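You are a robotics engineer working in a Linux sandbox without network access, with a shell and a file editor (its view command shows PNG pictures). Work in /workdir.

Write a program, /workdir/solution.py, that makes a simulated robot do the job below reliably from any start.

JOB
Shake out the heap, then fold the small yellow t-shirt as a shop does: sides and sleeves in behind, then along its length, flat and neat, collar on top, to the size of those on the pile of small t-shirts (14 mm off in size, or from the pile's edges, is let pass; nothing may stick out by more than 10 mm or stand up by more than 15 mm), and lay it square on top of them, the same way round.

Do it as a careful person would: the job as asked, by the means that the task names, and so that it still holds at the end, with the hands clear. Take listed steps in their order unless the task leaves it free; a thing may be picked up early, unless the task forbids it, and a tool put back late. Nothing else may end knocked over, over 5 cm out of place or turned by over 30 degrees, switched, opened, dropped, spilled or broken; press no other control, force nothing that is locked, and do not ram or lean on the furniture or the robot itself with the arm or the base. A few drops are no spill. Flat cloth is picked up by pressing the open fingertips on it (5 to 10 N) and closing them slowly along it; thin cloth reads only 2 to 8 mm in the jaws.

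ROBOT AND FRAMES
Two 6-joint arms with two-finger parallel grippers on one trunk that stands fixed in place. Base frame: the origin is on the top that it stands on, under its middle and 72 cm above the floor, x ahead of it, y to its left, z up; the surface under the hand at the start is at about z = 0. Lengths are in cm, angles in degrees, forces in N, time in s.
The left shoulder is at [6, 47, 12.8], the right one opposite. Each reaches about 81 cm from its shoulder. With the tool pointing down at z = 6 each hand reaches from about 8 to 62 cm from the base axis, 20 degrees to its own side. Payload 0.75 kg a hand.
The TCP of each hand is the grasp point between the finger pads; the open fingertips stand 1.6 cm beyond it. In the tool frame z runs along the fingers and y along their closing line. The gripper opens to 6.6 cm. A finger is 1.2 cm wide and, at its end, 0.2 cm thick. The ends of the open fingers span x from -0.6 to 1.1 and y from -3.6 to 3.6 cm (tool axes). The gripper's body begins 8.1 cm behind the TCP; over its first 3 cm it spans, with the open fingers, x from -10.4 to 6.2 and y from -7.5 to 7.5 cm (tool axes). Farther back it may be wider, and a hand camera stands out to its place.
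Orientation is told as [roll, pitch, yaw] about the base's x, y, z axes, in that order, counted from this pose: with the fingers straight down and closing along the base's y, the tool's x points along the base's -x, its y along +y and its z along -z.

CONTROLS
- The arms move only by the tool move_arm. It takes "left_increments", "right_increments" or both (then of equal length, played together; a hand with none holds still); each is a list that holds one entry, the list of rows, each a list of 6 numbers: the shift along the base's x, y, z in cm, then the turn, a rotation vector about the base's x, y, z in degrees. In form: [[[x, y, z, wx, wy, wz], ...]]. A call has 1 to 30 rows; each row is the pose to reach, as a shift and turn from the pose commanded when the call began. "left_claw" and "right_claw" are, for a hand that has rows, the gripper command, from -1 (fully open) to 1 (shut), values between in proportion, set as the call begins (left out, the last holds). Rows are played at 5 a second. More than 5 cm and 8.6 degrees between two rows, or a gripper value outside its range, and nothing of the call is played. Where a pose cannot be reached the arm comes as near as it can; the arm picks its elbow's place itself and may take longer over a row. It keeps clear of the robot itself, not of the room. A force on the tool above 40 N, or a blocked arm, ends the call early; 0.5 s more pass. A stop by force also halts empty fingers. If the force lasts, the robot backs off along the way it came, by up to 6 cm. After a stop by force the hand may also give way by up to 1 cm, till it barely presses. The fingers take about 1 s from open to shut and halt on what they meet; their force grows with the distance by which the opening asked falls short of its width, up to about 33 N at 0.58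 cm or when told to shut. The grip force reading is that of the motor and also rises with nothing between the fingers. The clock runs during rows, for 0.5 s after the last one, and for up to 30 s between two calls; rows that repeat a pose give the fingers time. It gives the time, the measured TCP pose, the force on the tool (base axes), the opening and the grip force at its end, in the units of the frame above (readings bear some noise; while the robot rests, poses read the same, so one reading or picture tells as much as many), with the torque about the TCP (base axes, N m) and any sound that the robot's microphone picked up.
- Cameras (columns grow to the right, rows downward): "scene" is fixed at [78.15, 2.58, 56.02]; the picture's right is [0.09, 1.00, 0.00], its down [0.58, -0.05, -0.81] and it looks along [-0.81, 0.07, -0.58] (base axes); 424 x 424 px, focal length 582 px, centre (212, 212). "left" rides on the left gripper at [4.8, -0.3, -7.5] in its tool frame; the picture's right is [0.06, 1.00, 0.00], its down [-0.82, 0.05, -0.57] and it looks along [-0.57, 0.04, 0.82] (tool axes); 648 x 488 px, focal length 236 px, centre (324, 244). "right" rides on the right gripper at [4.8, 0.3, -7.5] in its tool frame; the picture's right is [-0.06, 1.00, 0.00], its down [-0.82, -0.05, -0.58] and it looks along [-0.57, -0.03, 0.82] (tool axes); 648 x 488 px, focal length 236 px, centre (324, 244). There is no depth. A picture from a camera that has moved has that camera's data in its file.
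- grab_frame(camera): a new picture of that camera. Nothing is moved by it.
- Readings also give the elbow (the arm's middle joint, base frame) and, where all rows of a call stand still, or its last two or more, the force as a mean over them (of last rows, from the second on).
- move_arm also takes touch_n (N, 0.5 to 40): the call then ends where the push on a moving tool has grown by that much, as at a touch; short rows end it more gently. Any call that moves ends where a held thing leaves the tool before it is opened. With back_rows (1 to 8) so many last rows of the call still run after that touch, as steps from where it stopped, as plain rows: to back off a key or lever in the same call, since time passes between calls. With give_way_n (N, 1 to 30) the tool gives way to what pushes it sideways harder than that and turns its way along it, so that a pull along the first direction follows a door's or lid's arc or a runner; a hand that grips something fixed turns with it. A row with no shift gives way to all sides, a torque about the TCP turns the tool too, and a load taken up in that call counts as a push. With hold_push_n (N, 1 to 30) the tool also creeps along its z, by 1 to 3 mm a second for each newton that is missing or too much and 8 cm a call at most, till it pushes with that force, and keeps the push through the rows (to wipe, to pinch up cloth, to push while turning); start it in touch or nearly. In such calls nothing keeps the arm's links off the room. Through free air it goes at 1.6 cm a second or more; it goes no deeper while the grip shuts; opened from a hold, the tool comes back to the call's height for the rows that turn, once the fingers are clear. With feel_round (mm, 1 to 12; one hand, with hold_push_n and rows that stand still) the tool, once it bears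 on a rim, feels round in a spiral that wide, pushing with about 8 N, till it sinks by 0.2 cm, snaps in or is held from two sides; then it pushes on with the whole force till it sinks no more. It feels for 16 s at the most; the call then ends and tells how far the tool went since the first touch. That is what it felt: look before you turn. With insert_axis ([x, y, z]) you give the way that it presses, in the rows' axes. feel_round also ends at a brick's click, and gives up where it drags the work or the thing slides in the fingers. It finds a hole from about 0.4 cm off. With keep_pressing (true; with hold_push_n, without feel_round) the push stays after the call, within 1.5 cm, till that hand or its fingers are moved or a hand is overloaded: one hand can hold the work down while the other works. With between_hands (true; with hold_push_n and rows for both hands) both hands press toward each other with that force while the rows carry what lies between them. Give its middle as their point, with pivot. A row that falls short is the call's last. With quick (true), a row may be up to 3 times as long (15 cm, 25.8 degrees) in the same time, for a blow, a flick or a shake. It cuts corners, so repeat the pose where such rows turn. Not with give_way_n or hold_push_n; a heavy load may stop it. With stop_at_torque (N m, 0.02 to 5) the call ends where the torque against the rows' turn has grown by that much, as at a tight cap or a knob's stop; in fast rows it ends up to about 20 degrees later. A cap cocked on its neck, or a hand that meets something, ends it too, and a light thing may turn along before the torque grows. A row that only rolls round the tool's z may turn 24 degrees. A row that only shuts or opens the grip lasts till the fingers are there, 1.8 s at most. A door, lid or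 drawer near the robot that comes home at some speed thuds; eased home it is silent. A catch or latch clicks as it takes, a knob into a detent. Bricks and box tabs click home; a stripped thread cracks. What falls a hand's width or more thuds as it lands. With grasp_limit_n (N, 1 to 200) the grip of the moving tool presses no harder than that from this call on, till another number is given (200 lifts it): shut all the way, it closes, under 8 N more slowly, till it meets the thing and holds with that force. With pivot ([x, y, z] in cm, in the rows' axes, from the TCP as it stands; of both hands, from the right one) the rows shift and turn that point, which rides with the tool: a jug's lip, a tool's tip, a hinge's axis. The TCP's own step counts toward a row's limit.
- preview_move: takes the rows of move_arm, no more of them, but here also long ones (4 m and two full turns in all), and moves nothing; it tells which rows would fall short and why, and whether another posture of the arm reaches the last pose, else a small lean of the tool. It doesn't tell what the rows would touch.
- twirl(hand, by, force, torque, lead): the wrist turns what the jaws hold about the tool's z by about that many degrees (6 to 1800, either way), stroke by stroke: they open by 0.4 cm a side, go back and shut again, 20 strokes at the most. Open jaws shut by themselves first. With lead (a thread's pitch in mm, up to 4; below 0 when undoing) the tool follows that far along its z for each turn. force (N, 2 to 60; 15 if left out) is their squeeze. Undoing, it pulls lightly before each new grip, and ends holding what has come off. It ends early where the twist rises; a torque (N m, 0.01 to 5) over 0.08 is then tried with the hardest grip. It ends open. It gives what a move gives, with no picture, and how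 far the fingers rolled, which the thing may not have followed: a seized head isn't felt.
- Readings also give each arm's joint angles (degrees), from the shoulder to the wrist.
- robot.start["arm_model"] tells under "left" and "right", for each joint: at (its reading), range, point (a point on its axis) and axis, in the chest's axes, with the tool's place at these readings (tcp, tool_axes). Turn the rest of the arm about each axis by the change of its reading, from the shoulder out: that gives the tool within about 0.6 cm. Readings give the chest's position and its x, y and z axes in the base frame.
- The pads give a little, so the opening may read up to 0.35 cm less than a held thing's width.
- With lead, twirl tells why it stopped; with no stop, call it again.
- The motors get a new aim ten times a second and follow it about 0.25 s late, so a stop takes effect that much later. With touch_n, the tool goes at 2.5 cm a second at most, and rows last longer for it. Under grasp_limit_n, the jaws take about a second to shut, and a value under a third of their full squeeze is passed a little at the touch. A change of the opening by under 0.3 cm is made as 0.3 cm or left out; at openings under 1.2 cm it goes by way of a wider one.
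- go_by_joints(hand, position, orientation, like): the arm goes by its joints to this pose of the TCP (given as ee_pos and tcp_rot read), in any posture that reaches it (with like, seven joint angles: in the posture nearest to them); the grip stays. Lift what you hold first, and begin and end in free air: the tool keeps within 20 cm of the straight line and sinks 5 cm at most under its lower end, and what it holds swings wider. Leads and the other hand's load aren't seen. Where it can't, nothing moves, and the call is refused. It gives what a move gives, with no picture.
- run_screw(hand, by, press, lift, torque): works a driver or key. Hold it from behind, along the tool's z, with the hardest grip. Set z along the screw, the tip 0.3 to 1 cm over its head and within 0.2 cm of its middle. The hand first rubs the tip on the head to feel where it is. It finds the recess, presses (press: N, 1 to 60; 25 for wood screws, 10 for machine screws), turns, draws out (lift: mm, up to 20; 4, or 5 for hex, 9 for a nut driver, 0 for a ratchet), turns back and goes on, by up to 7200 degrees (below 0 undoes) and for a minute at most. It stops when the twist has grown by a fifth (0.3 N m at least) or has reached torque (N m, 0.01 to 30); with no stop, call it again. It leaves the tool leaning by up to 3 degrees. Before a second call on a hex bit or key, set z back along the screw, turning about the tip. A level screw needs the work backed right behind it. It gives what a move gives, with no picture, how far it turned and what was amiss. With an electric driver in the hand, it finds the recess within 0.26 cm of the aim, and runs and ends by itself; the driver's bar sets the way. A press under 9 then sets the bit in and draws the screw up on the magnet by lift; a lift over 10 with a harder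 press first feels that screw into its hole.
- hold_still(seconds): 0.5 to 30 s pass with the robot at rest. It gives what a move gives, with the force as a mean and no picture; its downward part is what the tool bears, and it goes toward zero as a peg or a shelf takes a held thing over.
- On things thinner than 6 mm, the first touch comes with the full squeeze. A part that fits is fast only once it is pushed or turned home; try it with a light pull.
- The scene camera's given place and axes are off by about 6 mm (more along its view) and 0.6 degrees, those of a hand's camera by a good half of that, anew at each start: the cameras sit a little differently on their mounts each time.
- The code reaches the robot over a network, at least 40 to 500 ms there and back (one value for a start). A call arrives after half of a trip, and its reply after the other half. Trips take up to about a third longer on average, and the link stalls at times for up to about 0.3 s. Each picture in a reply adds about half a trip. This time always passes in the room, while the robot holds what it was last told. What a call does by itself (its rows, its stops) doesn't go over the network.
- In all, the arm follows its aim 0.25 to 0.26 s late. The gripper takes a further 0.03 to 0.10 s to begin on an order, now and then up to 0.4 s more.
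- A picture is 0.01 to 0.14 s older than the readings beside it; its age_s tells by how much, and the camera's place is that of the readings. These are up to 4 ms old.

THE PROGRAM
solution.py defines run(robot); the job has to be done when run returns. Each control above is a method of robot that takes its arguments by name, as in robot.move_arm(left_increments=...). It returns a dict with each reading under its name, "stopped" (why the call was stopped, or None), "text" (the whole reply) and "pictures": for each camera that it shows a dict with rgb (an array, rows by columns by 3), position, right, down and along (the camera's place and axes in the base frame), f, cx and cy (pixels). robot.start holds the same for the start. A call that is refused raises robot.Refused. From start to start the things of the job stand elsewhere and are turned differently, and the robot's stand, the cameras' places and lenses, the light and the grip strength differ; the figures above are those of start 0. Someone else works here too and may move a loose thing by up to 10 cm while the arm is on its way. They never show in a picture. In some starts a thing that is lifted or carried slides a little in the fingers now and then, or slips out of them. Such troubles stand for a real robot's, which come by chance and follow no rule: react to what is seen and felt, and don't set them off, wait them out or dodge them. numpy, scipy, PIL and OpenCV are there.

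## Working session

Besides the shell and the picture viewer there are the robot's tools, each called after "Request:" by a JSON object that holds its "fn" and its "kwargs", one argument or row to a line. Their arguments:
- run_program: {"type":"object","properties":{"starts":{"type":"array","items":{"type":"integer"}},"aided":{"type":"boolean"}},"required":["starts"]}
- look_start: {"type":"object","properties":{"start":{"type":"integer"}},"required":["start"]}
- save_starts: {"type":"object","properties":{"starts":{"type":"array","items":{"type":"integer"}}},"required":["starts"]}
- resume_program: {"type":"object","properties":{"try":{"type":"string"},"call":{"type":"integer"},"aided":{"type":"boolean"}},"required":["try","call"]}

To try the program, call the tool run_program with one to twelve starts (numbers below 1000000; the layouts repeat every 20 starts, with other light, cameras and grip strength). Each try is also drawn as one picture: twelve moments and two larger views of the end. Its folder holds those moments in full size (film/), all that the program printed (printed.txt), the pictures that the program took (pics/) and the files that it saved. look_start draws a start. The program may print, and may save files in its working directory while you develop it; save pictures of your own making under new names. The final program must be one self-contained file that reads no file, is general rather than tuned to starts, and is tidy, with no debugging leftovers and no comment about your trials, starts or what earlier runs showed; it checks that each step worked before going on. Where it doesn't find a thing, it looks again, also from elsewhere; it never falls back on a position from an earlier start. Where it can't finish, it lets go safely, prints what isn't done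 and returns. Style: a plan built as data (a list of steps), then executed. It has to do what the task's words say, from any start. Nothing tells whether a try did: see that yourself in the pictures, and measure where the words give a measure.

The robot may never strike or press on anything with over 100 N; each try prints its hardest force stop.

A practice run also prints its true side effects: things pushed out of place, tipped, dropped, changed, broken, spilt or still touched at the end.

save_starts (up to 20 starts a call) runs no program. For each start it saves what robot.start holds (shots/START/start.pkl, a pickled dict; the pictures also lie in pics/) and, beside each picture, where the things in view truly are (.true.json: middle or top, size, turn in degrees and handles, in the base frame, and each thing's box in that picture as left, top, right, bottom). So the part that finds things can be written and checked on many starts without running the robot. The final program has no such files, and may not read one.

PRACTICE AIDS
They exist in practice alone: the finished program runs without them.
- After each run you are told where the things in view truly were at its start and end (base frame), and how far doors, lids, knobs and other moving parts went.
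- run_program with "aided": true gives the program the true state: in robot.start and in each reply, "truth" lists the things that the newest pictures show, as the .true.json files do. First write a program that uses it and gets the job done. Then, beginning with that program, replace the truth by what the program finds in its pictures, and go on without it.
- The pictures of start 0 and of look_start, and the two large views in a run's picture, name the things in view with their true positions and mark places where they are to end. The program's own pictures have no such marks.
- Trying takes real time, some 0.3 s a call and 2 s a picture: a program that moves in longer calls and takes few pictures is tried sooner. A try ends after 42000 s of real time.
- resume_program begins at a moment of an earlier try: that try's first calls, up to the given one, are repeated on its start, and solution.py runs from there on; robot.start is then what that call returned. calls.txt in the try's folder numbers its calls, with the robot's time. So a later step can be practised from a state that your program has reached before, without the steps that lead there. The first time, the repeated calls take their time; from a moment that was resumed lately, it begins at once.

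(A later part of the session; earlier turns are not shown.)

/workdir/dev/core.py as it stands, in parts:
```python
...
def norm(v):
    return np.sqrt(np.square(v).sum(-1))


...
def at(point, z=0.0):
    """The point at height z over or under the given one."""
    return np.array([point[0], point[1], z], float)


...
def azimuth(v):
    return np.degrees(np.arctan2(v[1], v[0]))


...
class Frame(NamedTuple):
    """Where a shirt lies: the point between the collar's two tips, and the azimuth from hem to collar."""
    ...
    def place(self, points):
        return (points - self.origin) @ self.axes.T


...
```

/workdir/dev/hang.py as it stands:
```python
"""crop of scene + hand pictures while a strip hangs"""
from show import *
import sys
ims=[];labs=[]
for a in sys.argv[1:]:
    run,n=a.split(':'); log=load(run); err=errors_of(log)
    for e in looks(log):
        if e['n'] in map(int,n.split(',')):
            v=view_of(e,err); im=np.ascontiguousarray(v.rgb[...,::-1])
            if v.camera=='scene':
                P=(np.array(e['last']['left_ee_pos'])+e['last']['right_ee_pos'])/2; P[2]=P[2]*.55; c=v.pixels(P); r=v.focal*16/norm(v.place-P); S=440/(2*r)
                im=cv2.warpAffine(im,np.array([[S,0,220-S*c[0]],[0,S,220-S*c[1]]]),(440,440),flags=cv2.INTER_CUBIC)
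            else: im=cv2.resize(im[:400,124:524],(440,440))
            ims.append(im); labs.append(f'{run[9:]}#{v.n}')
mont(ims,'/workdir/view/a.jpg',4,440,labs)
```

```bash
cd /workdir; for s in 41 44 50 53 54 58 42 43 45; do echo -n "$s: "; grep -E '^#[0-9]+ fold_onto_pile/look' runs/012_start$s/trace.txt | awk '{printf "%s %s  ", $1,$4}'; echo; done; grep -A400 'pinched' runs/012_start50/trace.txt | head -60 | cut -c1-260
```

```text
41: #181 'scene'}  #186 'right'}  
44: #113 'scene'}  #118 'right'}  
50: #82 'scene'}  #87 'right'}  
53: #170 'scene'}  #175 'right'}  
54: #156 'scene'}  #161 'right'}  
58: #82 'scene'}  #87 'right'}  
42: #82 'scene'}  #88 'right'}  
43: #106 'scene'}  #112 'right'}  
45: #96 'scene'}  #101 'right'}  
  >> pinched [0.7, 0.66] [19, -27]
#81 fold_onto_pile/carry/go {} t=128.1 real=2183
      left 14 [33.09, -8.41, 23.58] [-9.1, -28.9, -56.3] F [-7.0, 17.7, -8.9] gap 0.66 13.0
      right 14 [38.29, -17.73, 23.55] [-4.2, 5.1, -57.0] F [9.7, 12.2, 3.0] gap 0.62 12.0
      shirt [[31.1, -8.3, 7.1], [39.7, -23.4, 8.0], [35.1, -15.1, 10.2], [35.1, -14.5, 10.3]] [39.0, -12.6, 7.3] 0.15 24.0
#82 fold_onto_pile/look {'camera': 'scene'} t=None real=2187
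#83 fold_onto_pile/<genexpr>/look {'camera': 'left'} t=None real=2193
#84 fold_onto_pile/<genexpr>/look {'camera': 'right'} t=None real=2198
#85 fold_onto_pile/carry/go {} t=129.8 real=2222
      left 2 [32.5, -8.76, 21.63] [-2.1, -27.7, -58.6] F [0.9, -3.7, 3.7] gap 0.66 12.5
      right 2 [37.9, -18.04, 21.25] [2.3, 6.2, -57.1] F [9.2, 12.2, 2.9] gap 0.62 12.1
      shirt [[30.5, -8.0, 5.1], [38.8, -23.2, 5.3], [35.0, -14.9, 7.9], [34.7, -14.3, 8.2]] [38.3, -12.4, 5.2] 0.15 21.8
#86 fold_onto_pile/carry/go {} t=132.6 real=2312
      left 9 [20.85, -16.57, 6.99] [6.1, -32.9, -49.8] F [3.1, -0.7, 4.9] gap 0.62 12.6
      right 9 [24.57, -27.6, 8.27] [32.9, 3.2, -58.3] F [3.8, 11.7, 0.8] gap 0.62 11.9
      shirt [[27.2, -6.8, 4.4], [37.3, -24.3, 1.8], [31.8, -17.7, 5.0], [31.7, -17.5, 4.9]] [36.3, -15.5, 4.4] 0.32 8.7
  >> laid [([1.4, 0.4, 0.4], 0.62), ([0.1, -0.2, 1.2], 0.62)]
#87 fold_onto_pile/look {'camera': 'right'} t=None real=2319
#88 fold_onto_pile/let_go {'quick': True, 'left_claw': 0.1515151515151515, 'right_claw': 0.1515151515151515} t=134.7 real=2391
      left 6 [14.86, -16.45, 12.86] [-4.3, -28.1, -46.4] F [0.0, -1.9, -4.8] gap 2.85 0.0
      right 6 [19.35, -31.17, 16.51] [32.1, 2.5, -58.7] F [2.1, 0.5, -6.4] gap 2.81 0.1
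      shirt [[26.1, -6.6, 2.1], [37.2, -24.4, 1.8], [31.4, -17.4, 4.8], [31.3, -17.2, 5.7]] [34.8, -14.3, 4.7] 0.34 7.6
  >> folded length
#89 fold_onto_pile/measure_stack/park {'quick': True, 'left_claw': -1.0, 'right_claw': -1.0} t=137.1 real=2401
      left 9 [26.92, 28.7, 41.67] [-0.6, -16.3, -90.0] F [-5.8, 3.5, -9.8] gap 6.59 0.0
      right 9 [27.48, -20.73, 42.9] [2.7, -17.7, 90.7] F [-6.9, -7.8, -14.2] gap 6.59 0.0
      shirt [[26.1, -6.6, 2.1], [37.2, -24.4, 1.8], [31.4, -17.4, 4.8], [31.3, -17.2, 5.7]] [34.8, -14.3, 4.7] 0.34 7.6
#90 fold_onto_pile/measure_stack/look_from/go {'quick': True, 'right_claw': -1.0} t=139.4 real=2407
      right 8 [24.73, -15.3, 27.36] [-1.2, 44.5, -33.5] F [11.3, 8.6, 3.8] gap 6.59 0.0
      shirt [[26.1, -6.6, 2.1], [37.2, -24.4, 1.8], [31.4, -17.4, 4.8], [31.3, -17.2, 5.7]] [34.8, -14.3, 4.7] 0.34 7.6
#91 fold_onto_pile/measure_stack/look_from/look {'camera': 'right'} t=None real=2409
#92 fold_onto_pile/measure_stack/look_from/go {'quick': True, 'right_claw': -1.0} t=143.0 real=2418
      right 14 [42.1, -11.62, 20.38] [10.9, 9.9, -159.3] F [13.0, 15.1, 5.9] gap 6.59 0.1
      shirt [[26.1, -6.6, 2.1], [37.2, -24.4, 1.8], [31.4, -17.4, 4.8], [31.3, -17.2, 5.7]] [34.8, -14.3, 4.7] 0.34 7.6
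#93 fold_onto_pile/measure_stack/look_from/look {'camera': 'right'} t=None real=2419
#94 fold_onto_pile/measure_stack/look_from/go {'quick': True, 'right_claw': -1.0} t=146.5 real=2428
      right 13 [13.69, -12.26, 21.11] [-5.7, 12.6, -19.6] F [5.1, 11.3, 3.5] gap 6.59 0.1
      shirt [[26.1, -6.6, 2.1], [37.2, -24.4, 1.8], [31.4, -17.4, 4.8], [31.3, -17.2, 5.7]] [34.8, -14.3, 4.7] 0.34 7.6
#95 fold_onto_pile/measure_stack/look_from/look {'camera': 'right'} t=None real=2430
#96 fold_onto_pile/measure_stack/look_from/go {'quick': True, 'right_claw': -1.0} t=148.5 real=2436
      right 6 [28.26, -34.63, 21.45] [13.1, 8.6, 80.6] F [3.9, 2.7, -1.2] gap 6.59 0.1
      shirt [[26.1, -6.6, 2.1], [37.2, -24.4, 1.8], [31.4, -17.4, 4.8], [31.3, -17.2, 5.7]] [34.8, -14.3, 4.7] 0.34 7.6
#97 fold_onto_pile/measure_stack/look_from/look {'camera': 'right'} t=None real=2437
#98 fold_onto_pile/measure_stack/park {'quick': True, 'left_claw': -1.0, 'right_claw': -1.0} t=150.3 real=2441
      left 4 [26.95, 28.69, 41.74] [-0.5, -16.4, -90.1] F [-3.3, 0.6, -4.1] gap 6.59 0.0
      right 4 [27.26, -20.93, 42.13] [2.6, -17.4, 91.0] F [-7.0, -6.2, -13.3] gap 6.59 0.1
      shirt [[26.1, -6.6, 2.1], [37.2, -24.4, 1.8], [31.4, -17.4, 4.8], [31.3, -17.2, 5.7]] [34.8, -14.3, 4.7] 0.34 7.6
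  >> box 17.9 16.4 out 1.9 stick 0.9 rel [0.2 0.9] -1 ext [[-9.4, 10.0], [-7.7, 9.4]] top 7.6
#99 return_pile/find_pile/look_from/go {'quick': True, 'right_claw': -1.0} t=152.5 real=2447
      right 8 [26.06, -15.13, 26.17] [-4.4, 46.6, -36.1] F [2.4, 1.8, 4.9] gap 6.59 0.0
      shirt [[26.1, -6.6, 2.1], [37.2, -24.4, 1.8], [31.4, -17.4, 4.8], [31.3, -17.2, 5.7]] [34.8, -14.3, 4.7] 0.34 7.6
#100 return_pile/find_pile/look_from/look {'camera': 'right'} t=None real=2448
  >> pile [ 28.2 -19.6] 29 [([28.2, -19.4], 32), ([28.5, -19.2], 31)]
#101 return_pile/slide_pile/park {'quick': True, 'left_claw': -1.0, 'right_claw': -1.0} t=155.0 real=2456
      left 8 [26.96, 28.68, 41.75] [-0.5, -16.4, -90.1] F [-2.4, 2.5, -2.2] gap 6.59 0.0
      right 8 [27.64, -20.34, 41.79] [3.5, -16.7, 90.8] F [0.0, 1.3, -6.1] gap 6.59 0.0
      shirt [[26.1, -6.6, 2.1], [37.2, -24.4, 1.8], [31.4, -17.4, 4.8], [31.3, -17.2, 5.7]] [34.8, -14.3, 4.7] 0.34 7.6
  >> push right [ 35.5 -32.9] 36 risk 0.19
#102 return_pile/slide_pile/go {'quick': True, 'right_claw': -1.0} t=157.9 real=2471
      right 11 [22.43, -9.29, 6.38] [2.0, -19.2, -60.4] F [0.2, 2.4, 4.1] gap 6.59 0.0
```

```bash
cd /workdir; OMP_NUM_THREADS=1 python dev/hang.py 012_start41:181,182,183,186 012_start44:113,114,115,118 012_start50:82,83,84,87 012_start53:170,171,172,175 012_start54:156,157,158,161
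```

```text
(no output)
```

View /workdir/view/a.jpg

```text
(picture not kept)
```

```bash
cd /workdir; cat > dev/t20.py <<'E'
"""true hem corners / cuffs / neck in the frame of the two hands, during the length fold"""
from show import *
import glob
for d in sorted(glob.glob('/workdir/runs/'+sys.argv[1]+'_*')):
    run=d.split('/')[-1]; T=open(d+'/trace.txt').read().split('\n'); 
    import re
    print('==',run,[l for l in T if 'variant' in l][:1])
    on=False
    for i,l in enumerate(T):
        if l.startswith('#') and re.search(sys.argv[2],l) and 'look' not in l.split()[1] and 'park' not in l.split()[1] and i+3<len(T) and T[i+1].strip().startswith('left') and T[i+2].strip().startswith('right'):
            P=[]
            for q in T[i+1:i+3]:
                a=re.findall(r'\[[^\]]*\]',q); rot=Rotation.from_euler('xyz',eval(a[1]),degrees=True).as_matrix(); P.append(np.array(eval(a[0]))-1.6*rot[:,2])
            g=[q.split('gap')[1].split()[0] for q in T[i+1:i+3]]
            s=next((q for q in T[i+3:i+6] if q.strip().startswith('shirt')),None)
            if not s: continue
            n=np.array(list(map(float,re.findall(r'-?[\d.]+',s)))); pts=n[:15].reshape(5,3)
            F=Frame(at((P[0]+P[1])/2),azimuth(P[0]-P[1])-90)
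            print(l.split()[0],l.split()[1][-9:].ljust(9),'span %.1f z %.1f'%(norm(P[0]-P[1]),(P[0][2]+P[1][2])/2),g,' | '.join('%5.1f %5.1f %4.1f'%(*F.place(p),p[2]) for p in pts),'top',n[16])
E
OMP_NUM_THREADS=1 python dev/t20.py 012 fold_onto_pile;  OMP_NUM_THREADS=1 python dev/hang.py 012_start42:82,83,84,88 012_start43:106,107,108,112 012_start45:96,97,98,101
```

```text
== 012_start40 ['  >> variant (3.2, 6.4)']
#125 e/take/go span 9.2 z 5.5 ['6.6', '6.53']   7.9  15.8  0.2 |  -6.2  16.9  0.1 |  -6.9  -7.3  0.1 |   0.7  -9.3  0.1 |  -1.8 -17.0  0.3 top 3.1
#128 e/take/go span 7.7 z 1.2 ['6.3', '6.24']   8.8  16.1  0.2 |  -5.2  17.9  0.2 |  -7.3  -6.0  0.1 |   0.1  -8.4  0.1 |  -2.9 -16.0  0.3 top 2.8
#129 take/take span 6.8 z 0.9 ['0.43', '0.63']   9.7  13.8  0.2 |  -4.0  16.8  0.2 |  -6.8  -2.8  0.1 |  -0.0  -6.5  0.1 |  -3.7 -13.3  0.3 top 3.2
#130 /carry/go span 8.2 z 21.0 ['0.4', '0.36']   7.0   2.6  5.4 | -10.5   3.0  7.4 |  -3.7   1.9 14.1 |   2.7   0.4  9.7 |  -2.5  -1.1  7.5 top 23.9
#134 /carry/go span 8.4 z 17.6 ['0.4', '0.36']   8.1   3.6  2.6 | -10.5   2.0  4.3 |  -4.0   1.4 10.9 |   3.1  -0.3  5.7 |  -3.3  -2.5  4.5 top 21.1
== 012_start41 ['  >> variant (3.2, 6.4)']
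#175 e/take/go span 9.1 z 5.6 ['6.6', '6.54']   5.6  17.3  0.2 |  -4.0  15.6  0.2 |   1.0  -8.1  0.1 |   5.2  -8.3  0.1 |   0.6 -17.0  0.2 top 2.9
#178 e/take/go span 7.7 z 0.8 ['6.31', '6.26']   5.1  17.5  0.2 |  -4.7  15.5  0.2 |   1.4  -7.8  0.1 |   5.6  -7.8  0.1 |   1.3 -16.5  0.2 top 2.7
#179 take/take span 7.1 z 0.7 ['0.7', '0.81']   5.5  14.8  0.2 |  -4.7  12.8  0.2 |   0.7  -5.5  0.1 |   5.0  -5.8  0.1 |   0.7 -13.9  0.2 top 3.5
#180 /carry/go span 9.4 z 20.9 ['0.56', '0.78']   8.2   1.2  5.1 |  -7.0   0.6  8.2 |  -2.6   0.7  9.8 |   1.2   1.6 12.3 |  -0.7  -1.9  6.5 top 23.6
#184 /carry/go span 9.5 z 18.8 ['0.56', '0.78']   8.7   1.7  3.5 |  -6.4   0.4  5.7 |  -2.1   0.6  7.7 |   1.6   1.7 10.3 |  -0.2  -1.4  4.4 top 21.3
#185 /carry/go span 10.4 z 5.7 ['0.59', '0.78']   9.7 -11.6  4.9 |  -5.3 -10.3  4.9 |  -0.5  -9.7  5.3 |   1.9  -7.1  4.5 |   0.3 -13.6  4.7 top 8.7
#187 le/let_go span 14.8 z 13.2 ['2.79', '2.78']  10.6 -16.1  3.7 |  -5.2 -16.2  4.7 |  -0.1 -15.5  5.0 |   2.3 -12.4  4.5 |   1.6 -18.9  4.4 top 7.4
== 012_start42 ['  >> variant (2.4, 6.4)']
#76 e/take/go span 10.8 z 5.5 ['6.6', '6.6']   5.5  16.4  0.2 |  -4.1  16.1  0.2 |  -3.0  -8.7  0.1 |   3.1  -9.2  0.1 |  -0.6 -17.0  0.3 top 2.8
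#79 e/take/go span 9.7 z 0.5 ['6.21', '6.21']   5.4  16.2  0.2 |  -4.1  16.1  0.2 |  -3.0  -8.4  0.1 |   3.1  -9.0  0.1 |  -0.5 -16.8  0.3 top 2.7
#80 take/take span 9.1 z 0.5 ['0.6', '0.78']   5.6  13.9  0.2 |  -4.2  13.9  0.2 |  -3.2  -6.5  0.1 |   2.9  -7.1  0.1 |  -1.2 -14.4  0.3 top 2.9
#81 /carry/go span 10.9 z 21.3 ['0.6', '0.7']   3.2   3.6  7.9 |  -4.4   0.8  6.8 |  -1.1   1.3  9.6 |   2.6   1.3 10.4 |  -2.3  -1.8  6.6 top 23.6
#85 /carry/go span 10.9 z 19.2 ['0.6', '0.7']   3.4   3.7  6.0 |  -4.2   0.6  4.5 |  -0.8   1.2  7.4 |   2.8   1.3  8.4 |  -1.8  -1.9  4.5 top 21.7
#86 /carry/go span 10.1 z 16.7 ['0.57', '0.7']   0.7  -8.0  8.3 |  -5.0  -1.5  4.3 |  -0.2  -1.6  5.8 |   0.4  -6.6 10.9 |  -3.6  -7.4  6.4 top 19.1
#87 /carry/go span 11.3 z 5.8 ['0.52', '0.7']  -3.0  -1.9  8.8 |  -1.8 -10.9  5.1 |  -0.3 -10.7  5.4 |  -1.3   0.9  9.4 |  -5.4  -1.6 10.2 top 11.3
#89 le/let_go span 15.0 z 13.3 ['2.81', '2.81']  -3.1  -6.0  8.6 |   2.3 -15.7  4.9 |   3.7 -15.5  4.8 |  -2.3  -2.7  7.9 |  -6.4  -6.8  8.3 top 10.4
== 012_start43 ['  >> variant (3.9, 6.4)']
#100 e/take/go span 9.8 z 5.2 ['6.59', '6.58']   7.2  16.4  0.2 |  -4.9  16.0  0.2 |  -6.6  -9.5  0.1 |   1.7  -6.8  0.1 |  -0.2 -16.3  0.4 top 2.5
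#103 e/take/go span 7.3 z 0.6 ['6.21', '6.27']   7.4  16.5  0.2 |  -4.6  15.9  0.2 |  -6.0  -9.3  0.1 |   2.3  -6.7  0.1 |   0.4 -16.2  0.4 top 2.3
#104 take/take span 6.5 z 0.3 ['0.37', '0.72']   6.1  14.9  0.3 |  -5.5  12.8  0.2 |  -5.8  -6.8  0.1 |   2.0  -4.1  0.1 |   0.4 -13.3  0.5 top 3.0
#105 /carry/go span 8.1 z 20.5 ['0.35', '0.7']   6.2   3.2  6.4 |  -6.2   1.2  6.8 |  -1.1   2.2 10.2 |  -0.8   1.9 16.8 |  -1.5  -0.2  8.0 top 23.5
#109 /carry/go span 8.4 z 18.1 ['0.35', '0.7']   7.1   3.2  4.3 |  -6.2   1.0  4.2 |  -1.1   1.8  7.5 |  -0.8   1.6 14.2 |  -1.3  -0.7  5.5 top 21.0
#110 /carry/go span 7.1 z 16.2 ['0.34', '0.7']   3.8  -5.5  8.0 |  -5.9  -2.1  4.2 |   1.6  -2.6  6.7 |   0.2  -1.5 12.8 |   0.7  -7.9  8.2 top 21.6
#111 /carry/go span 9.1 z 6.5 ['0.34', '0.69']   3.3  -5.2  8.5 |  -3.6 -10.7  4.6 |   2.9  -8.5  4.6 |   0.5  -2.0  8.2 |   0.4  -6.2  7.8 top 12.8
#113 le/let_go span 14.7 z 13.8 ['2.85', '2.78']   4.7  -8.0  7.9 |  -2.6 -16.3  4.8 |   3.8 -13.3  4.7 |   1.1  -5.3  7.3 |   1.4  -9.4  7.3 top 10.7
== 012_start44 ['  >> variant (1.5, 6.4)']
#107 e/take/go span 12.8 z 5.7 ['6.59', '6.59']   6.9  16.5  0.2 |  -4.4  16.9  0.2 |  -6.9  -9.5  0.1 |   1.0  -8.6  0.1 |   0.1 -16.8  0.2 top 2.4
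#110 e/take/go span 11.5 z 0.7 ['6.32', '6.32']   7.5  16.2  0.2 |  -3.8  16.7  0.2 |  -6.8  -9.1  0.1 |   1.1  -8.6  0.1 |  -0.1 -16.6  0.2 top 2.4
#111 take/take span 11.1 z 0.7 ['0.78', '0.66']   7.9  13.4  0.2 |  -4.2  13.8  0.2 |  -6.7  -6.8  0.1 |   1.6  -6.6  0.1 |   0.3 -14.0  0.2 top 3.5
#112 /carry/go span 12.9 z 21.0 ['0.74', '0.66']   9.5   0.6  7.8 |  -9.4   5.1  8.2 |  -3.2   1.7  9.9 |   2.0   1.2 11.4 |   0.1  -2.5  7.0 top 23.4
#116 /carry/go span 13.0 z 18.6 ['0.74', '0.66']   9.8   1.7  5.3 | -10.1   4.3  5.7 |  -3.1   1.5  7.4 |   2.2   1.2  8.9 |   0.2  -2.5  4.5 top 20.9
#117 /carry/go span 14.4 z 6.1 ['0.74', '0.66']  11.0  -6.6  0.2 |  -7.2  -7.0  3.0 |  -1.4  -8.5  4.5 |   3.5  -6.5  4.6 |   1.3 -13.5  4.3 top 8.5
#119 le/let_go span 17.6 z 13.6 ['2.85', '2.85']  11.7 -11.7  0.2 |  -6.5 -13.5  2.9 |  -0.2 -14.6  4.4 |   4.4 -11.7  4.5 |   4.5 -18.2  4.3 top 8.2
== 012_start45 ['  >> variant (3.9, 6.4)']
#89 e/take/go span 8.6 z 5.7 ['6.6', '6.55']   6.5  17.1  0.4 |  -2.6  16.2  0.1 |  -9.0  -9.5  0.1 |   0.8  -7.7  0.1 |  -0.6 -16.8  0.2 top 2.5
#92 e/take/go span 6.8 z 1.0 ['6.3', '6.28']   7.5  16.8  0.4 |  -1.6  16.2  0.2 |  -9.1  -8.9  0.1 |   0.7  -7.7  0.1 |  -1.2 -16.6  0.2 top 2.4
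#93 take/take span 5.9 z 0.7 ['0.4', '0.7']   7.1  14.4  0.2 |  -0.6  13.6  0.2 |  -8.7  -6.1  0.1 |   0.6  -5.7  0.1 |  -1.7 -14.2  0.2 top 3.3
#94 /carry/go span 7.0 z 21.8 ['0.35', '0.65']   2.9  -6.9 10.5 |  -5.9   2.8  8.1 |  -3.0   1.1  9.7 |   2.1  -4.3 12.8 |   0.1  -5.0  8.7 top 26.1
#95 /carry/go span 7.2 z 21.3 ['0.33', '0.65']   1.9  -7.6 20.2 |  -4.5   2.2  8.3 |  -3.8   0.3  9.9 |   0.8  -5.5 21.9 |   0.9  -8.7 18.8 top 27.8
#99 /carry/go span 7.2 z 18.9 ['0.33', '0.65']   2.0  -7.5 17.8 |  -4.3   2.3  5.9 |  -3.7   0.4  7.5 |   0.7  -5.5 19.5 |   0.7  -8.8 16.3 top 25.4
#100 /carry/go span 9.7 z 6.3 ['0.35', '0.62']  -0.1  -7.4  8.6 |  -2.2  -9.8  4.1 |  -1.6 -10.1  4.5 |  -0.5  -4.6  9.2 |  -2.6  -8.2  7.5 top 13.6
#102 le/let_go span 14.6 z 13.3 ['2.85', '2.83']   1.5 -10.4  9.0 |  -2.3 -16.4  4.2 |  -0.8 -16.4  4.4 |  -0.2  -7.8  8.6 |  -1.0 -12.0  7.2 top 9.2
== 012_start48 ['  >> variant (3.2, 4.4)']
#92 e/take/go span 11.2 z 5.4 ['4.37', '4.38']   4.7  17.0  0.2 |  -2.4  15.7  0.6 |  -6.5  -6.2  0.1 |   4.0  -6.7  0.1 |   0.7 -17.7  0.2 top 2.9
#95 e/take/go span 8.9 z 0.4 ['4.37', '4.37']   4.9  17.3  0.2 |  -2.1  16.0  0.6 |  -6.0  -6.0  0.1 |   4.6  -6.3  0.1 |   1.4 -17.3  0.2 top 2.8
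#96 take/take span 8.6 z 0.2 ['0.41', '0.52']   6.8  15.9  0.2 |  -1.5  15.3  0.4 |  -6.3  -4.7  0.1 |   4.3  -5.7  0.1 |   0.6 -15.8  0.2 top 2.9
#97 /carry/go span 10.3 z 22.3 ['0.39', '0.28']   7.9   4.4  6.9 |  -5.9   2.6  6.5 | -10.0   1.6 11.8 |   4.3   3.1  7.8 |   0.6  -0.8  5.1 top 23.6
#101 /carry/go span 10.3 z 19.8 ['0.39', '0.28']   7.4   3.6  4.1 |  -6.2   2.3  4.2 | -10.1   1.3  9.4 |   4.2   2.0  4.8 |   0.1  -1.4  2.5 top 20.9
#102 /carry/go span 10.9 z 17.5 ['0.37', '0.28']   6.3  -6.4  6.7 |  -5.7   0.7  4.2 |  -9.5   1.3  7.0 |   5.1  -3.7  6.5 |   2.5  -4.5  2.8 top 20.6
#103 /carry/go span 12.0 z 16.4 ['0.0', '0.28']   8.6  -1.8  0.5 |  -5.9   0.2  4.3 | -10.4   1.7  6.3 |   5.2  -3.0  3.0 |  -0.6  -4.6  0.2 top 18.1
== 012_start49 ['  >> variant (3.9, 5.2)']
#83 e/take/go span 8.1 z 5.5 ['5.18', '5.15']   6.8  16.9  0.2 |  -2.2  16.8  0.2 |  -1.2  -9.0  0.1 |   2.2  -9.2  0.2 |  -1.2 -16.3  0.2 top 2.9
#86 e/take/go span 6.2 z 0.9 ['5.18', '5.15']   8.6  15.8  0.2 |  -0.4  16.5  0.2 |  -1.4  -9.3  0.1 |   2.1  -9.7  0.2 |  -1.9 -16.5  0.2 top 2.8
#87 take/take span 5.0 z 0.6 ['0.43', '0.61']   8.5  13.3  0.2 |   0.6  14.6  0.2 |  -1.4  -7.1  0.1 |   1.7  -7.2  0.1 |  -1.8 -13.6  1.0 top 3.1
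#88 /carry/go span 6.8 z 20.9 ['0.42', '0.58']   6.9   1.2  5.8 |  -7.6   0.6  6.9 |  -2.1   0.4 10.6 |   0.5   1.7  9.5 |  -2.9  -2.0  6.7 top 24.1
#92 /carry/go span 6.9 z 19.4 ['0.42', '0.58']   6.8   0.6  4.0 |  -7.7   0.3  5.6 |  -2.0   0.5  9.2 |   0.2   1.4  7.8 |  -3.4  -2.0  5.2 top 22.7
== 012_start50 ['  >> variant (2.4, 5.2)']
#76 e/take/go span 10.1 z 5.9 ['5.19', '5.19']   5.0  16.9  0.2 |  -5.2  16.9  0.2 |  -5.2  -6.0  0.1 |   6.1  -9.6  0.1 |  -0.5 -16.8  0.5 top 2.3
#79 e/take/go span 8.7 z 1.1 ['5.19', '5.19']   5.1  16.8  0.2 |  -5.2  16.9  0.2 |  -5.4  -5.9  0.1 |   5.9  -9.7  0.1 |  -0.7 -16.8  0.5 top 2.3
#80 take/take span 7.8 z 1.0 ['0.7', '0.66']   5.6  14.5  0.2 |  -4.7  14.7  0.2 |  -5.5  -4.4  0.1 |   5.9  -7.7  0.1 |  -0.5 -14.8  0.4 top 3.1
#81 /carry/go span 9.8 z 22.1 ['0.66', '0.62']   6.7   1.5  7.1 | -10.6   1.4  8.0 |  -1.2   1.4 10.2 |  -0.6   1.1 10.3 |  -0.9  -3.3  7.3 top 24.0
#85 /carry/go span 9.8 z 19.9 ['0.66', '0.62']   7.3   1.3  5.1 | -10.0   1.9  5.3 |  -0.9   0.9  7.9 |  -0.2   0.9  8.2 |  -0.4  -3.2  5.2 top 21.8
#86 /carry/go span 10.7 z 6.3 ['0.62', '0.62']  13.0  -8.9  4.4 |  -6.9 -12.2  1.8 |   1.2  -9.4  5.0 |   1.4  -9.4  4.9 |   1.7 -14.4  4.4 top 8.7
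#88 le/let_go span 14.9 z 13.3 ['2.85', '2.81']  13.5 -13.7  2.1 |  -6.9 -18.3  1.8 |   1.6 -15.1  4.8 |   1.8 -15.1  5.7 |   3.4 -19.3  4.7 top 7.6
== 012_start53 ['  >> variant (3.2, 5.4)']
#164 e/take/go span 8.9 z 5.7 ['5.4', '5.4']   5.7  16.5  0.2 |  -4.5  15.9  0.2 |  -1.8  -8.0  0.1 |   2.2  -9.4  0.5 |  -0.2 -17.4  0.8 top 3.4
#167 e/take/go span 6.1 z 0.7 ['5.4', '5.4']   6.9  16.7  0.2 |  -3.5  16.5  0.2 |  -1.7  -7.4  0.1 |   2.2  -9.0  0.4 |  -0.5 -16.9  0.9 top 3.2
#168 take/take span 5.3 z 0.6 ['0.64', '0.64']   6.7  14.2  0.2 |  -3.7  14.4  0.2 |  -1.5  -6.0  0.1 |   2.5  -7.4  0.7 |   0.2 -14.9  1.0 top 3.2
#169 /carry/go span 8.5 z 21.5 ['0.6', '0.64']   7.9   2.4  6.4 |  -8.6   0.8  7.7 |  -2.5   1.8 10.0 |   1.1   0.9 11.1 |  -1.2  -2.1  6.9 top 24.0
#173 /carry/go span 8.4 z 19.3 ['0.6', '0.64']   8.3   1.9  4.3 |  -8.4   0.2  5.4 |  -2.3   1.1  7.7 |   1.3   0.5  8.8 |  -1.1  -3.0  4.7 top 21.7
#174 /carry/go span 9.0 z 6.0 ['0.56', '0.6']   9.7 -11.6  0.2 |  -8.7 -11.6  5.8 |  -1.1  -9.8  4.9 |   2.2  -8.8  4.8 |  -0.5 -14.5  4.6 top 7.7
#176 le/let_go span 13.6 z 13.6 ['2.8', '2.8']  11.0 -16.0  0.2 |  -7.1 -18.4  5.3 |   0.4 -15.5  4.5 |   3.5 -14.3  4.7 |   2.1 -20.0  4.4 top 7.4
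== 012_start54 ['  >> variant (2.6, 6.4)']
#150 e/take/go span 10.6 z 5.5 ['6.61', '6.61']   5.2  16.9  0.2 |  -2.8  15.4  0.1 |  -4.1 -10.1  0.1 |   2.7  -5.9  0.1 |   1.1 -17.1  0.3 top 2.5
#153 e/take/go span 9.0 z 0.9 ['6.31', '6.31']   7.2  16.3  0.2 |  -0.9  15.7  0.1 |  -4.7  -9.5  0.1 |   2.3  -5.9  0.1 |  -0.1 -16.8  0.3 top 2.4
#154 take/take span 8.3 z 0.7 ['0.68', '0.76']   6.8  13.8  0.2 |  -1.1  13.1  0.1 |  -4.7  -7.2  0.2 |   2.1  -3.8  0.1 |  -0.1 -14.2  0.3 top 3.2
#155 /carry/go span 10.1 z 21.1 ['0.65', '0.65']   3.8   0.5  6.6 |  -6.9  -0.5  7.5 |  -2.7   1.3  9.1 |   0.3   2.4 11.6 |  -1.3  -2.6  6.9 top 23.6
#159 /carry/go span 10.2 z 18.7 ['0.65', '0.65']   4.7   0.1  4.2 |  -6.3  -1.0  5.0 |  -2.2   1.1  6.8 |   0.1   1.9  9.2 |  -1.0  -3.0  4.5 top 21.1
#160 /carry/go span 11.2 z 6.1 ['0.68', '0.65']   7.6 -11.8  5.6 |  -3.8 -11.6  5.4 |  -0.2  -9.8  4.5 |   2.1  -7.6  4.7 |   1.4 -12.8  4.4 top 8.8
#162 le/let_go span 15.6 z 13.3 ['2.77', '2.74']   8.1 -17.8  5.3 |  -4.1 -18.0  5.2 |  -0.3 -16.2  4.4 |   2.2 -13.8  4.8 |   1.8 -19.0  4.3 top 7.9
== 012_start58 ['  >> variant (3.2, 5.4)']
#76 e/take/go span 9.7 z 5.3 ['5.4', '5.4']   4.2  18.0  0.2 |  -5.6  16.0  0.2 |  -2.5  -8.8  0.1 |   5.8  -5.1  0.1 |   1.1 -16.4  0.2 top 2.6
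#79 e/take/go span 7.9 z 1.2 ['5.4', '5.4']   7.0  17.5  0.2 |  -3.1  16.9  0.2 |  -3.5  -7.9  0.1 |   5.3  -5.6  0.1 |  -0.9 -16.0  0.2 top 2.3
#80 take/take span 6.9 z 0.9 ['0.78', '0.6']   6.5  15.8  0.2 |  -4.3  14.6  0.2 |  -3.7  -6.5  0.1 |   5.4  -4.4  0.1 |  -1.1 -14.0  0.2 top 2.9
#81 /carry/go span 9.5 z 22.0 ['0.48', '0.56']   8.3   2.4  6.1 | -10.0   0.9  8.2 |  -4.3  -0.6 10.3 |   1.5   2.4 10.7 |  -2.4  -3.3  7.3 top 24.7
#85 /carry/go span 9.5 z 19.3 ['0.48', '0.56']   9.0   2.5  3.9 |  -9.4   1.1  4.9 |  -4.2  -0.5  7.2 |   2.2   2.4  8.2 |  -1.9  -3.4  4.7 top 21.5
#86 /carry/go span 10.7 z 6.2 ['0.48', '0.56']  10.6  -8.4  0.3 |  -5.7 -12.7  3.2 |  -1.0 -11.6  5.3 |   4.2  -7.7  4.5 |   1.5 -14.2  4.2 top 8.6
#88 le/let_go span 14.4 z 13.7 ['2.76', '2.76']  11.6 -13.9  0.3 |  -4.5 -19.0  3.3 |   0.5 -17.2  5.3 |   5.6 -12.2  4.5 |   3.8 -18.8  4.3 top 7.3
```

View /workdir/view/a.jpg

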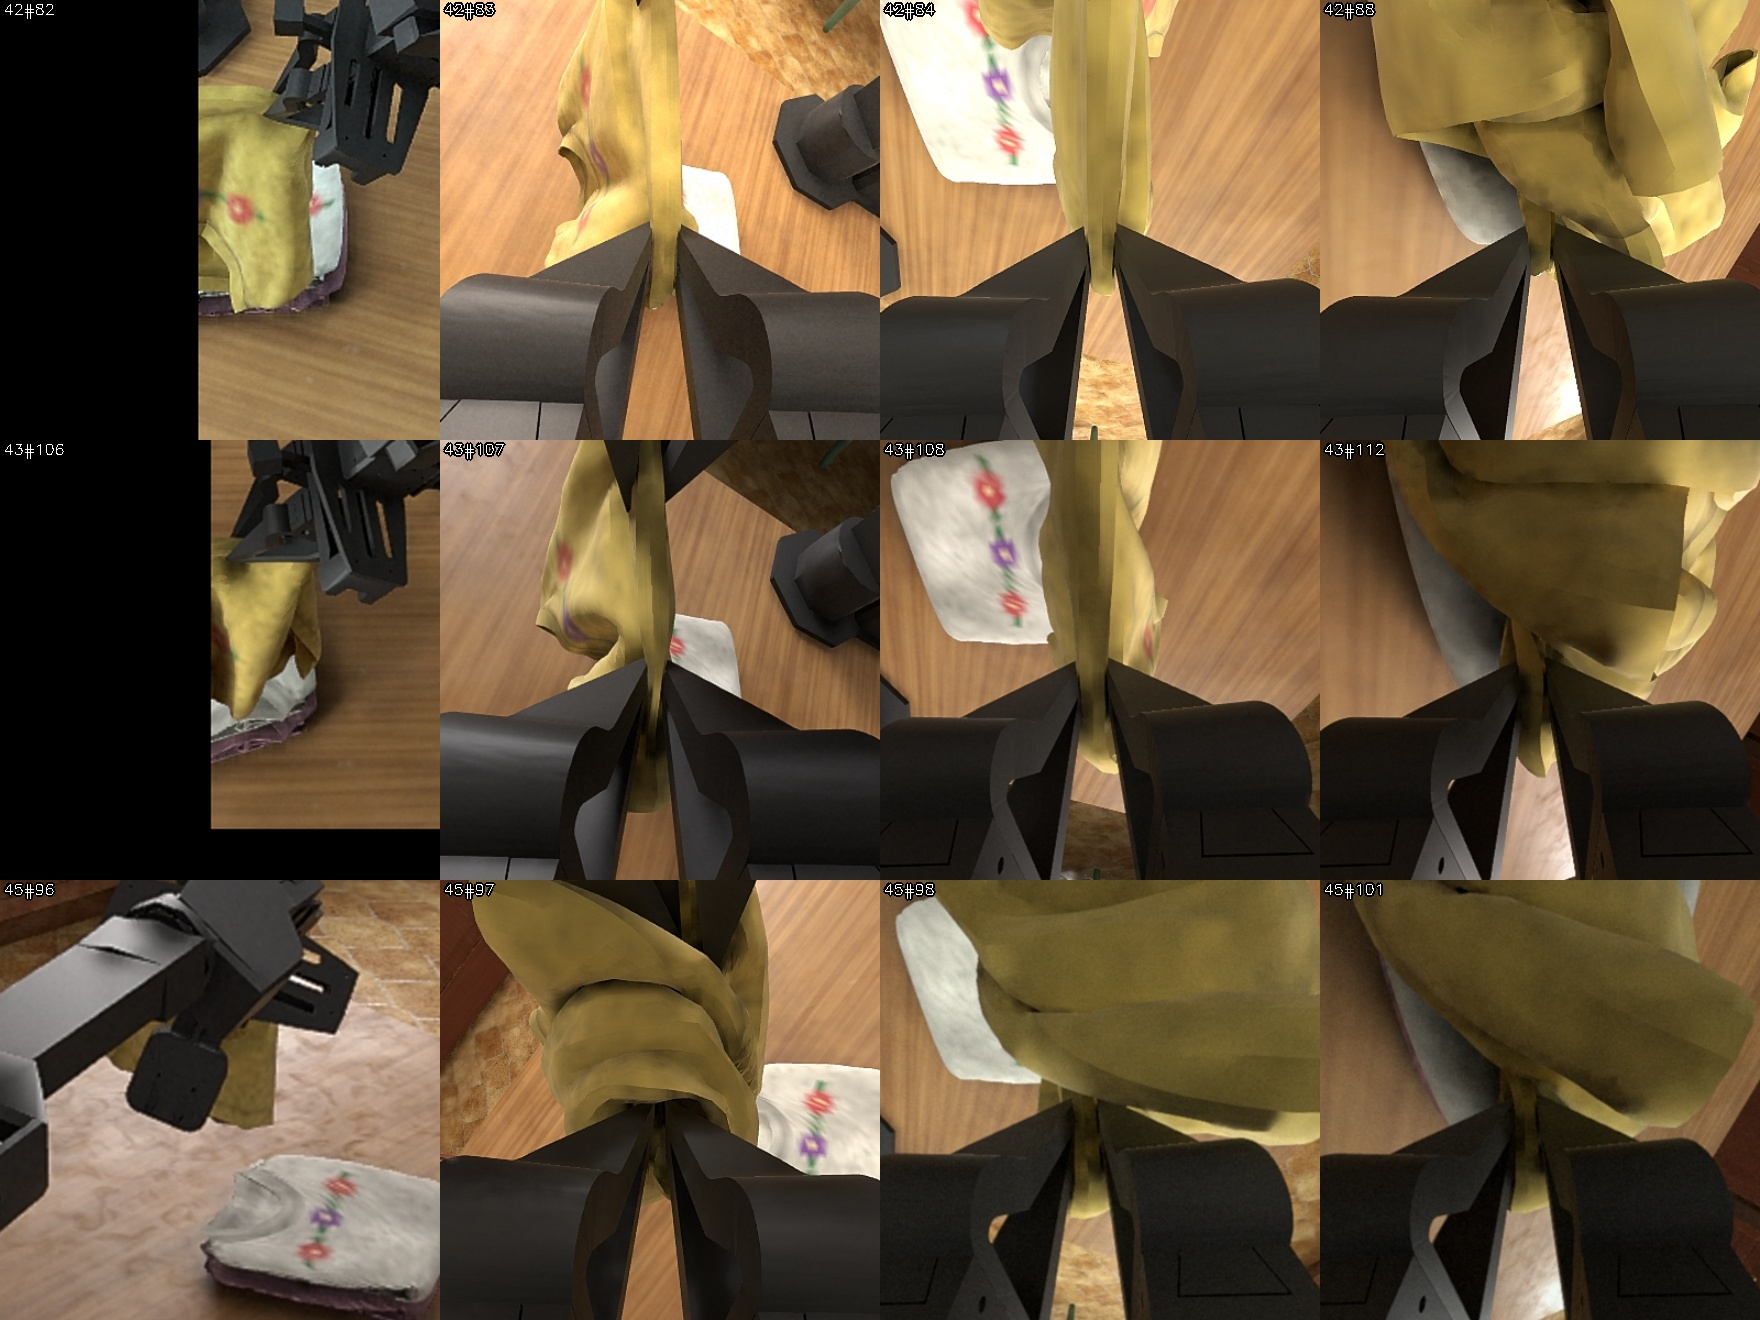

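```bash
cd /workdir; grep -A3 -E '^#(85|86|87) ' runs/012_start42/trace.txt | cut -c1-200; for s in 53 54 40; do echo == $s; grep -B14 -A1 -E '!! stopped' runs/012_start$s/trace.txt | grep -v 'look {' | cut -c1-200; done
```

```text
#85 fold_onto_pile/carry/go {} t=133.7 real=2336
      left 2 [34.44, -9.37, 20.55] [26.4, 44.2, 124.8] F [1.3, -2.2, 3.8] gap 0.6 23.5
      right 2 [38.27, -20.82, 20.45] [-0.7, 1.9, -64.2] F [10.4, 11.8, 5.5] gap 0.7 5.9
      shirt [[31.7, -13.8, 6.0], [37.2, -19.8, 4.5], [35.5, -16.9, 7.4], [34.1, -13.5, 8.4]] [38.7, -16.7, 4.5] 0.14 21.7
#86 fold_onto_pile/carry/go {} t=140.4 real=2570
      left 30 [31.1, -11.29, 18.05] [23.6, -34.4, -100.3] F [2.3, -2.6, 3.4] gap 0.57 22.2
      right 30 [35.06, -21.75, 18.08] [3.4, 2.2, -63.9] F [7.2, 14.4, 2.1] gap 0.7 5.4
      shirt [[40.6, -13.5, 8.3], [36.5, -21.1, 4.3], [34.9, -16.6, 5.8], [39.4, -14.2, 10.9]] [41.5, -17.7, 6.4] 0.14 19.1
#87 fold_onto_pile/carry/go {} t=146.4 real=2844
      left 26 [20.41, -16.6, 6.72] [-13.4, 32.1, 118.4] F [2.8, -9.7, 6.4] gap 0.52 20.3
      right 26 [23.95, -28.19, 7.58] [31.1, 1.4, -65.7] F [4.5, 9.8, 0.2] gap 0.7 5.4
      shirt [[25.7, -24.7, 8.8], [33.8, -20.8, 5.1], [33.2, -19.4, 5.4], [22.5, -24.0, 9.4]] [26.1, -27.1, 10.2] 0.19 11.3
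== 53
  >> aim left [24.2 18.2  0. ] [ 0.4 -0.2  0. ] 0.1
  >> aim right [20.7 -5.7  0. ] [0.4 0.2 0. ] 0.08
#34 shake_out/hang_by_hem/take/take/go {} t=48.0 real=677
      left 3 [24.95, 17.92, 1.79] [0.8, -0.6, -61.7] F [1.2, -2.4, 5.2] gap 3.52 0.4
      right 3 [21.31, -5.19, 1.9] [-0.2, -1.3, 43.5] F [0.3, 1.8, 5.9] gap 3.48 0.1
      shirt [[20.1, -6.9, 0.4], [24.0, 19.3, 0.3], [47.9, 23.4, 0.9], [45.8, -14.5, 1.5]] [36.9, 5.4, 0.9] 0.7 3.1
#35 shake_out/hang_by_hem/take/take {'hold_push_n': 8.0, 'left_claw': 1.0, 'right_claw': 1.0} t=54.0 real=821
      left 3 [24.8, 17.6, 1.67] [1.0, -1.1, -62.4] F [-2.0, -1.6, 10.0] gap 0.6 2.3
      right 3 [21.18, -4.92, 1.84] [0.2, -1.9, 43.6] F [-1.7, 0.7, 11.6] gap 0.44 3.7
      shirt [[19.9, -6.4, 1.2], [24.4, 18.4, 0.8], [47.7, 23.5, 1.0], [43.8, -14.7, 1.5]] [36.4, 5.7, 0.9] 0.65 3.0
#36 shake_out/hang_by_hem/carry/go {'quick': True} t=55.8 real=863
      left 8 [27.05, 18.29, 13.86] [1.1, 2.0, -60.4] F [0.8, -1.7, 0.5] gap 0.0 15.5
      right 8 [23.51, -5.54, 13.15] [-1.4, 1.7, 44.0] F [-1.5, -2.8, -1.3] gap 0.4 3.0
      !! stopped in row 4 (left hand): the held thing left the tool; the commanded pose is now the measured one ['stopped in row 4 (left hand): the held thing left the tool; the commanded pose is now 
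      shirt [[22.2, -7.1, 12.6], [21.3, 13.6, 1.0], [44.4, 23.2, 1.0], [41.6, -15.4, 1.5]] [35.6, 4.8, 3.0] 0.58 12.7
== 54
  >> aim left [25.1 17.2  0. ] [0.3 0.  0. ] 0.05
  >> aim right [22.4 -6.9  0. ] [0.5 0.1 0. ] 0.07
#34 shake_out/hang_by_hem/take/take/go {} t=49.8 real=726
      left 3 [25.01, 17.37, 1.9] [-2.2, 0.0, -51.0] F [0.2, -1.0, 9.3] gap 3.5 0.1
      right 3 [22.89, -6.63, 1.79] [1.0, 0.1, 42.2] F [-0.1, -0.1, 6.6] gap 3.5 0.1
      shirt [[21.4, -7.8, 0.3], [24.1, 18.4, 0.1], [47.0, 23.5, 0.7], [45.5, -14.3, 0.7]] [37.2, 5.7, 0.7] 0.65 3.6
#35 shake_out/hang_by_hem/take/take {'hold_push_n': 8.0, 'left_claw': 1.0, 'right_claw': 1.0} t=55.8 real=883
      left 3 [24.86, 17.04, 1.85] [-2.3, -0.6, -51.2] F [-1.8, -0.8, 11.6] gap 0.72 4.6
      right 3 [22.82, -6.33, 1.73] [1.4, -0.6, 42.5] F [0.8, 4.7, 11.9] gap 0.53 2.9
      shirt [[21.6, -7.7, 0.5], [24.5, 17.2, 0.6], [47.7, 23.0, 1.2], [44.1, -14.5, 0.7]] [37.0, 5.8, 0.6] 0.63 3.2
#36 shake_out/hang_by_hem/carry/go {'quick': True} t=57.9 real=929
      left 8 [26.71, 17.52, 16.47] [-2.5, 2.3, -51.1] F [-1.0, 0.9, -0.3] gap 0.0 15.0
      right 8 [24.94, -6.27, 16.28] [0.4, 2.5, 43.6] F [-0.6, -1.3, -1.5] gap 0.3 24.7
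      !! stopped in row 4 (left hand): the held thing left the tool; the commanded pose is now the measured one ['stopped in row 4 (left hand): the held thing left the tool; the commanded pose is now 
      shirt [[23.8, -7.8, 15.2], [21.0, 9.1, 1.1], [43.6, 21.5, 1.3], [37.4, -16.6, 0.7]] [34.5, 4.1, 3.3] 0.48 16.1
== 40
  >> aim left [45.9  1.2  0. ] [-0.2 -0.1  0. ] 0.06
  >> aim right [15.4 -4.1  0. ] [0.  0.4 0. ] 0.07
#85 fold_side/take/take/go {} t=127.0 real=2198
      left 3 [45.79, 0.68, 2.66] [3.0, -21.7, -12.3] F [0.5, -2.3, 3.9] gap 3.0 0.0
      right 3 [15.24, -4.64, 2.2] [2.8, 3.9, 53.5] F [0.0, -0.9, 13.8] gap 3.43 0.7
      shirt [[10.3, 15.4, 0.6], [14.8, -9.4, 1.0], [43.4, -6.3, 1.6], [33.2, 20.2, 0.1]] [45.5, 7.5, 0.2] 0.9 3.2
#86 fold_side/take/take {'hold_push_n': 8.0, 'left_claw': 1.0, 'right_claw': 1.0} t=133.1 real=2337
      left 3 [46.21, 0.22, 2.07] [2.5, -22.7, -12.8] F [-9.3, 11.9, 12.1] gap 0.17 2.7
      right 3 [15.74, -4.7, 2.21] [2.6, 3.4, 53.5] F [1.1, -1.6, 9.2] gap 0.59 2.0
      shirt [[10.4, 14.7, 0.6], [14.6, -8.6, 0.9], [43.0, -6.0, 1.7], [33.2, 20.2, 0.1]] [45.8, 6.7, 0.2] 0.87 2.9
#87 fold_side/carry/go {} t=135.3 real=2389
      left 10 [44.95, 6.93, 5.51] [3.5, -0.4, -11.4] F [8.2, -9.2, 2.3] gap 0.07 0.0
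      right 10 [12.98, -0.17, 7.94] [5.6, 2.1, 55.1] F [-0.9, -4.6, -1.7] gap 0.26 22.0
      !! stopped in row 5 (left hand): the held thing left the tool; the commanded pose is now the measured one ['stopped in row 5 (left hand): the held thing left the tool; the commanded pose is now 
      shirt [[10.0, 15.0, 0.4], [9.8, -1.5, 1.8], [38.1, -6.7, 1.6], [32.9, 20.1, 0.1]] [44.2, 5.6, 0.2] 0.79 6.7
--
      left 2 [44.5, -3.3, 2.6] [-4.6, 29.4, 163.4] F [2.0, -2.6, 4.2] gap 3.5 0.1
      right 2 [45.97, -14.03, 2.69] [4.3, -21.5, 73.9] F [1.5, -0.3, 5.4] gap 3.46 0.2
      shirt [[33.4, -16.2, 0.1], [37.6, -20.4, 1.9], [37.0, -14.6, 1.2], [39.2, -4.6, 0.1]] [46.1, -6.8, 0.2] 0.34 4.8
#161 shake_out/shake_by_ends/take/take {'hold_push_n': 8.0, 'right_claw': 1.0, 'left_claw': 1.0} t=258.0 real=4021
      left 3 [45.19, -3.9, 1.8] [-4.2, 30.5, 162.9] F [-9.2, 12.8, 9.8] gap 0.1 22.4
      right 3 [46.15, -13.71, 2.4] [3.7, -21.9, 73.8] F [-6.5, -5.4, 11.0] gap 0.2 21.8
      shirt [[33.4, -16.2, 0.1], [37.7, -20.3, 1.9], [37.5, -14.5, 1.2], [39.7, -4.9, 0.1]] [46.2, -7.1, 0.7] 0.34 4.7
#162 shake_out/shake_by_ends/carry/go {'quick': True} t=260.1 real=4094
      left 7 [30.02, 11.05, 33.95] [8.3, 13.4, 163.3] F [7.2, -11.6, 9.4] gap 0.07 22.1
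      right 7 [29.52, 0.27, 32.94] [9.5, -26.1, 72.9] F [4.4, 6.9, -0.6] gap 0.2 22.7
      shirt [[21.0, 7.8, 0.5], [21.0, 0.9, 3.1], [31.8, -1.1, 19.1], [31.1, 15.1, 16.7]] [33.4, 8.2, 29.9] 0.21 33.5
#163 shake_out/shake_by_ends/draw_taut/carry/go {} t=262.0 real=4147
      left 3 [30.11, 18.5, 34.73] [-0.7, 0.9, 162.1] F [3.7, -4.8, 5.5] gap 0.0 17.5
      right 3 [29.39, -7.57, 35.06] [-2.8, -10.7, 75.4] F [-7.0, -11.7, -11.6] gap 0.2 21.8
      !! stopped in row 3 (left hand): the held thing left the tool; the commanded pose is now the measured one ['stopped in row 3 (left hand): the held thing left the tool; the commanded pose is now 
      shirt [[30.5, -4.5, 0.2], [25.6, -9.1, 4.4], [30.2, -12.1, 22.3], [23.0, -3.0, 7.8]] [28.8, 0.8, 27.2] 0.15 34.2
```

```bash
cd /workdir; cat dev/seq.py; OMP_NUM_THREADS=1 python dev/seq.py 012 7 43 44 53 54
```

```text
from show import *
import sys,os
def seq(run,pat):
    log=load(run); ims=[];labs=[]; err=errors_of(log); L=looks(log,'survey'); S=[]
    for e in L:
        if S and S[-1][-1]['n']==e['n']-1: S[-1].append(e)
        else: S.append([e])
    says=[e for e in log if e['what']=='say' and e['text'].split()[0] in('did','setback','folded')]
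    last=0
    import re
    for E in S:
        t=[e['text'].replace('setback','X').replace("'",'')[:34] for e in says if last<=e['n']<E[0]['n']]; last=E[0]['n']; t=t[-1] if t else ''
        if not re.search(pat,t): continue
        C=Cloth([view_of(e,err) for e in E]); c=C.patch.centre
        ims.append(draw(C,None,(c[0],c[1]),int(os.environ.get('H',22)),8,ends=False)); labs.append(f"{run[9:]}#{last} "+t.replace('did ',''))
    return ims,labs
if __name__=='__main__':
    cols=int(sys.argv[2]); I=[];L=[]
    for n in sys.argv[3:]:
        i,l=seq(f'{sys.argv[1]}_start{n}',os.environ.get('P','')); I+=i; L+=l
    mont(I,'/workdir/view/a.jpg',cols,min(352,1800//cols),L)
```

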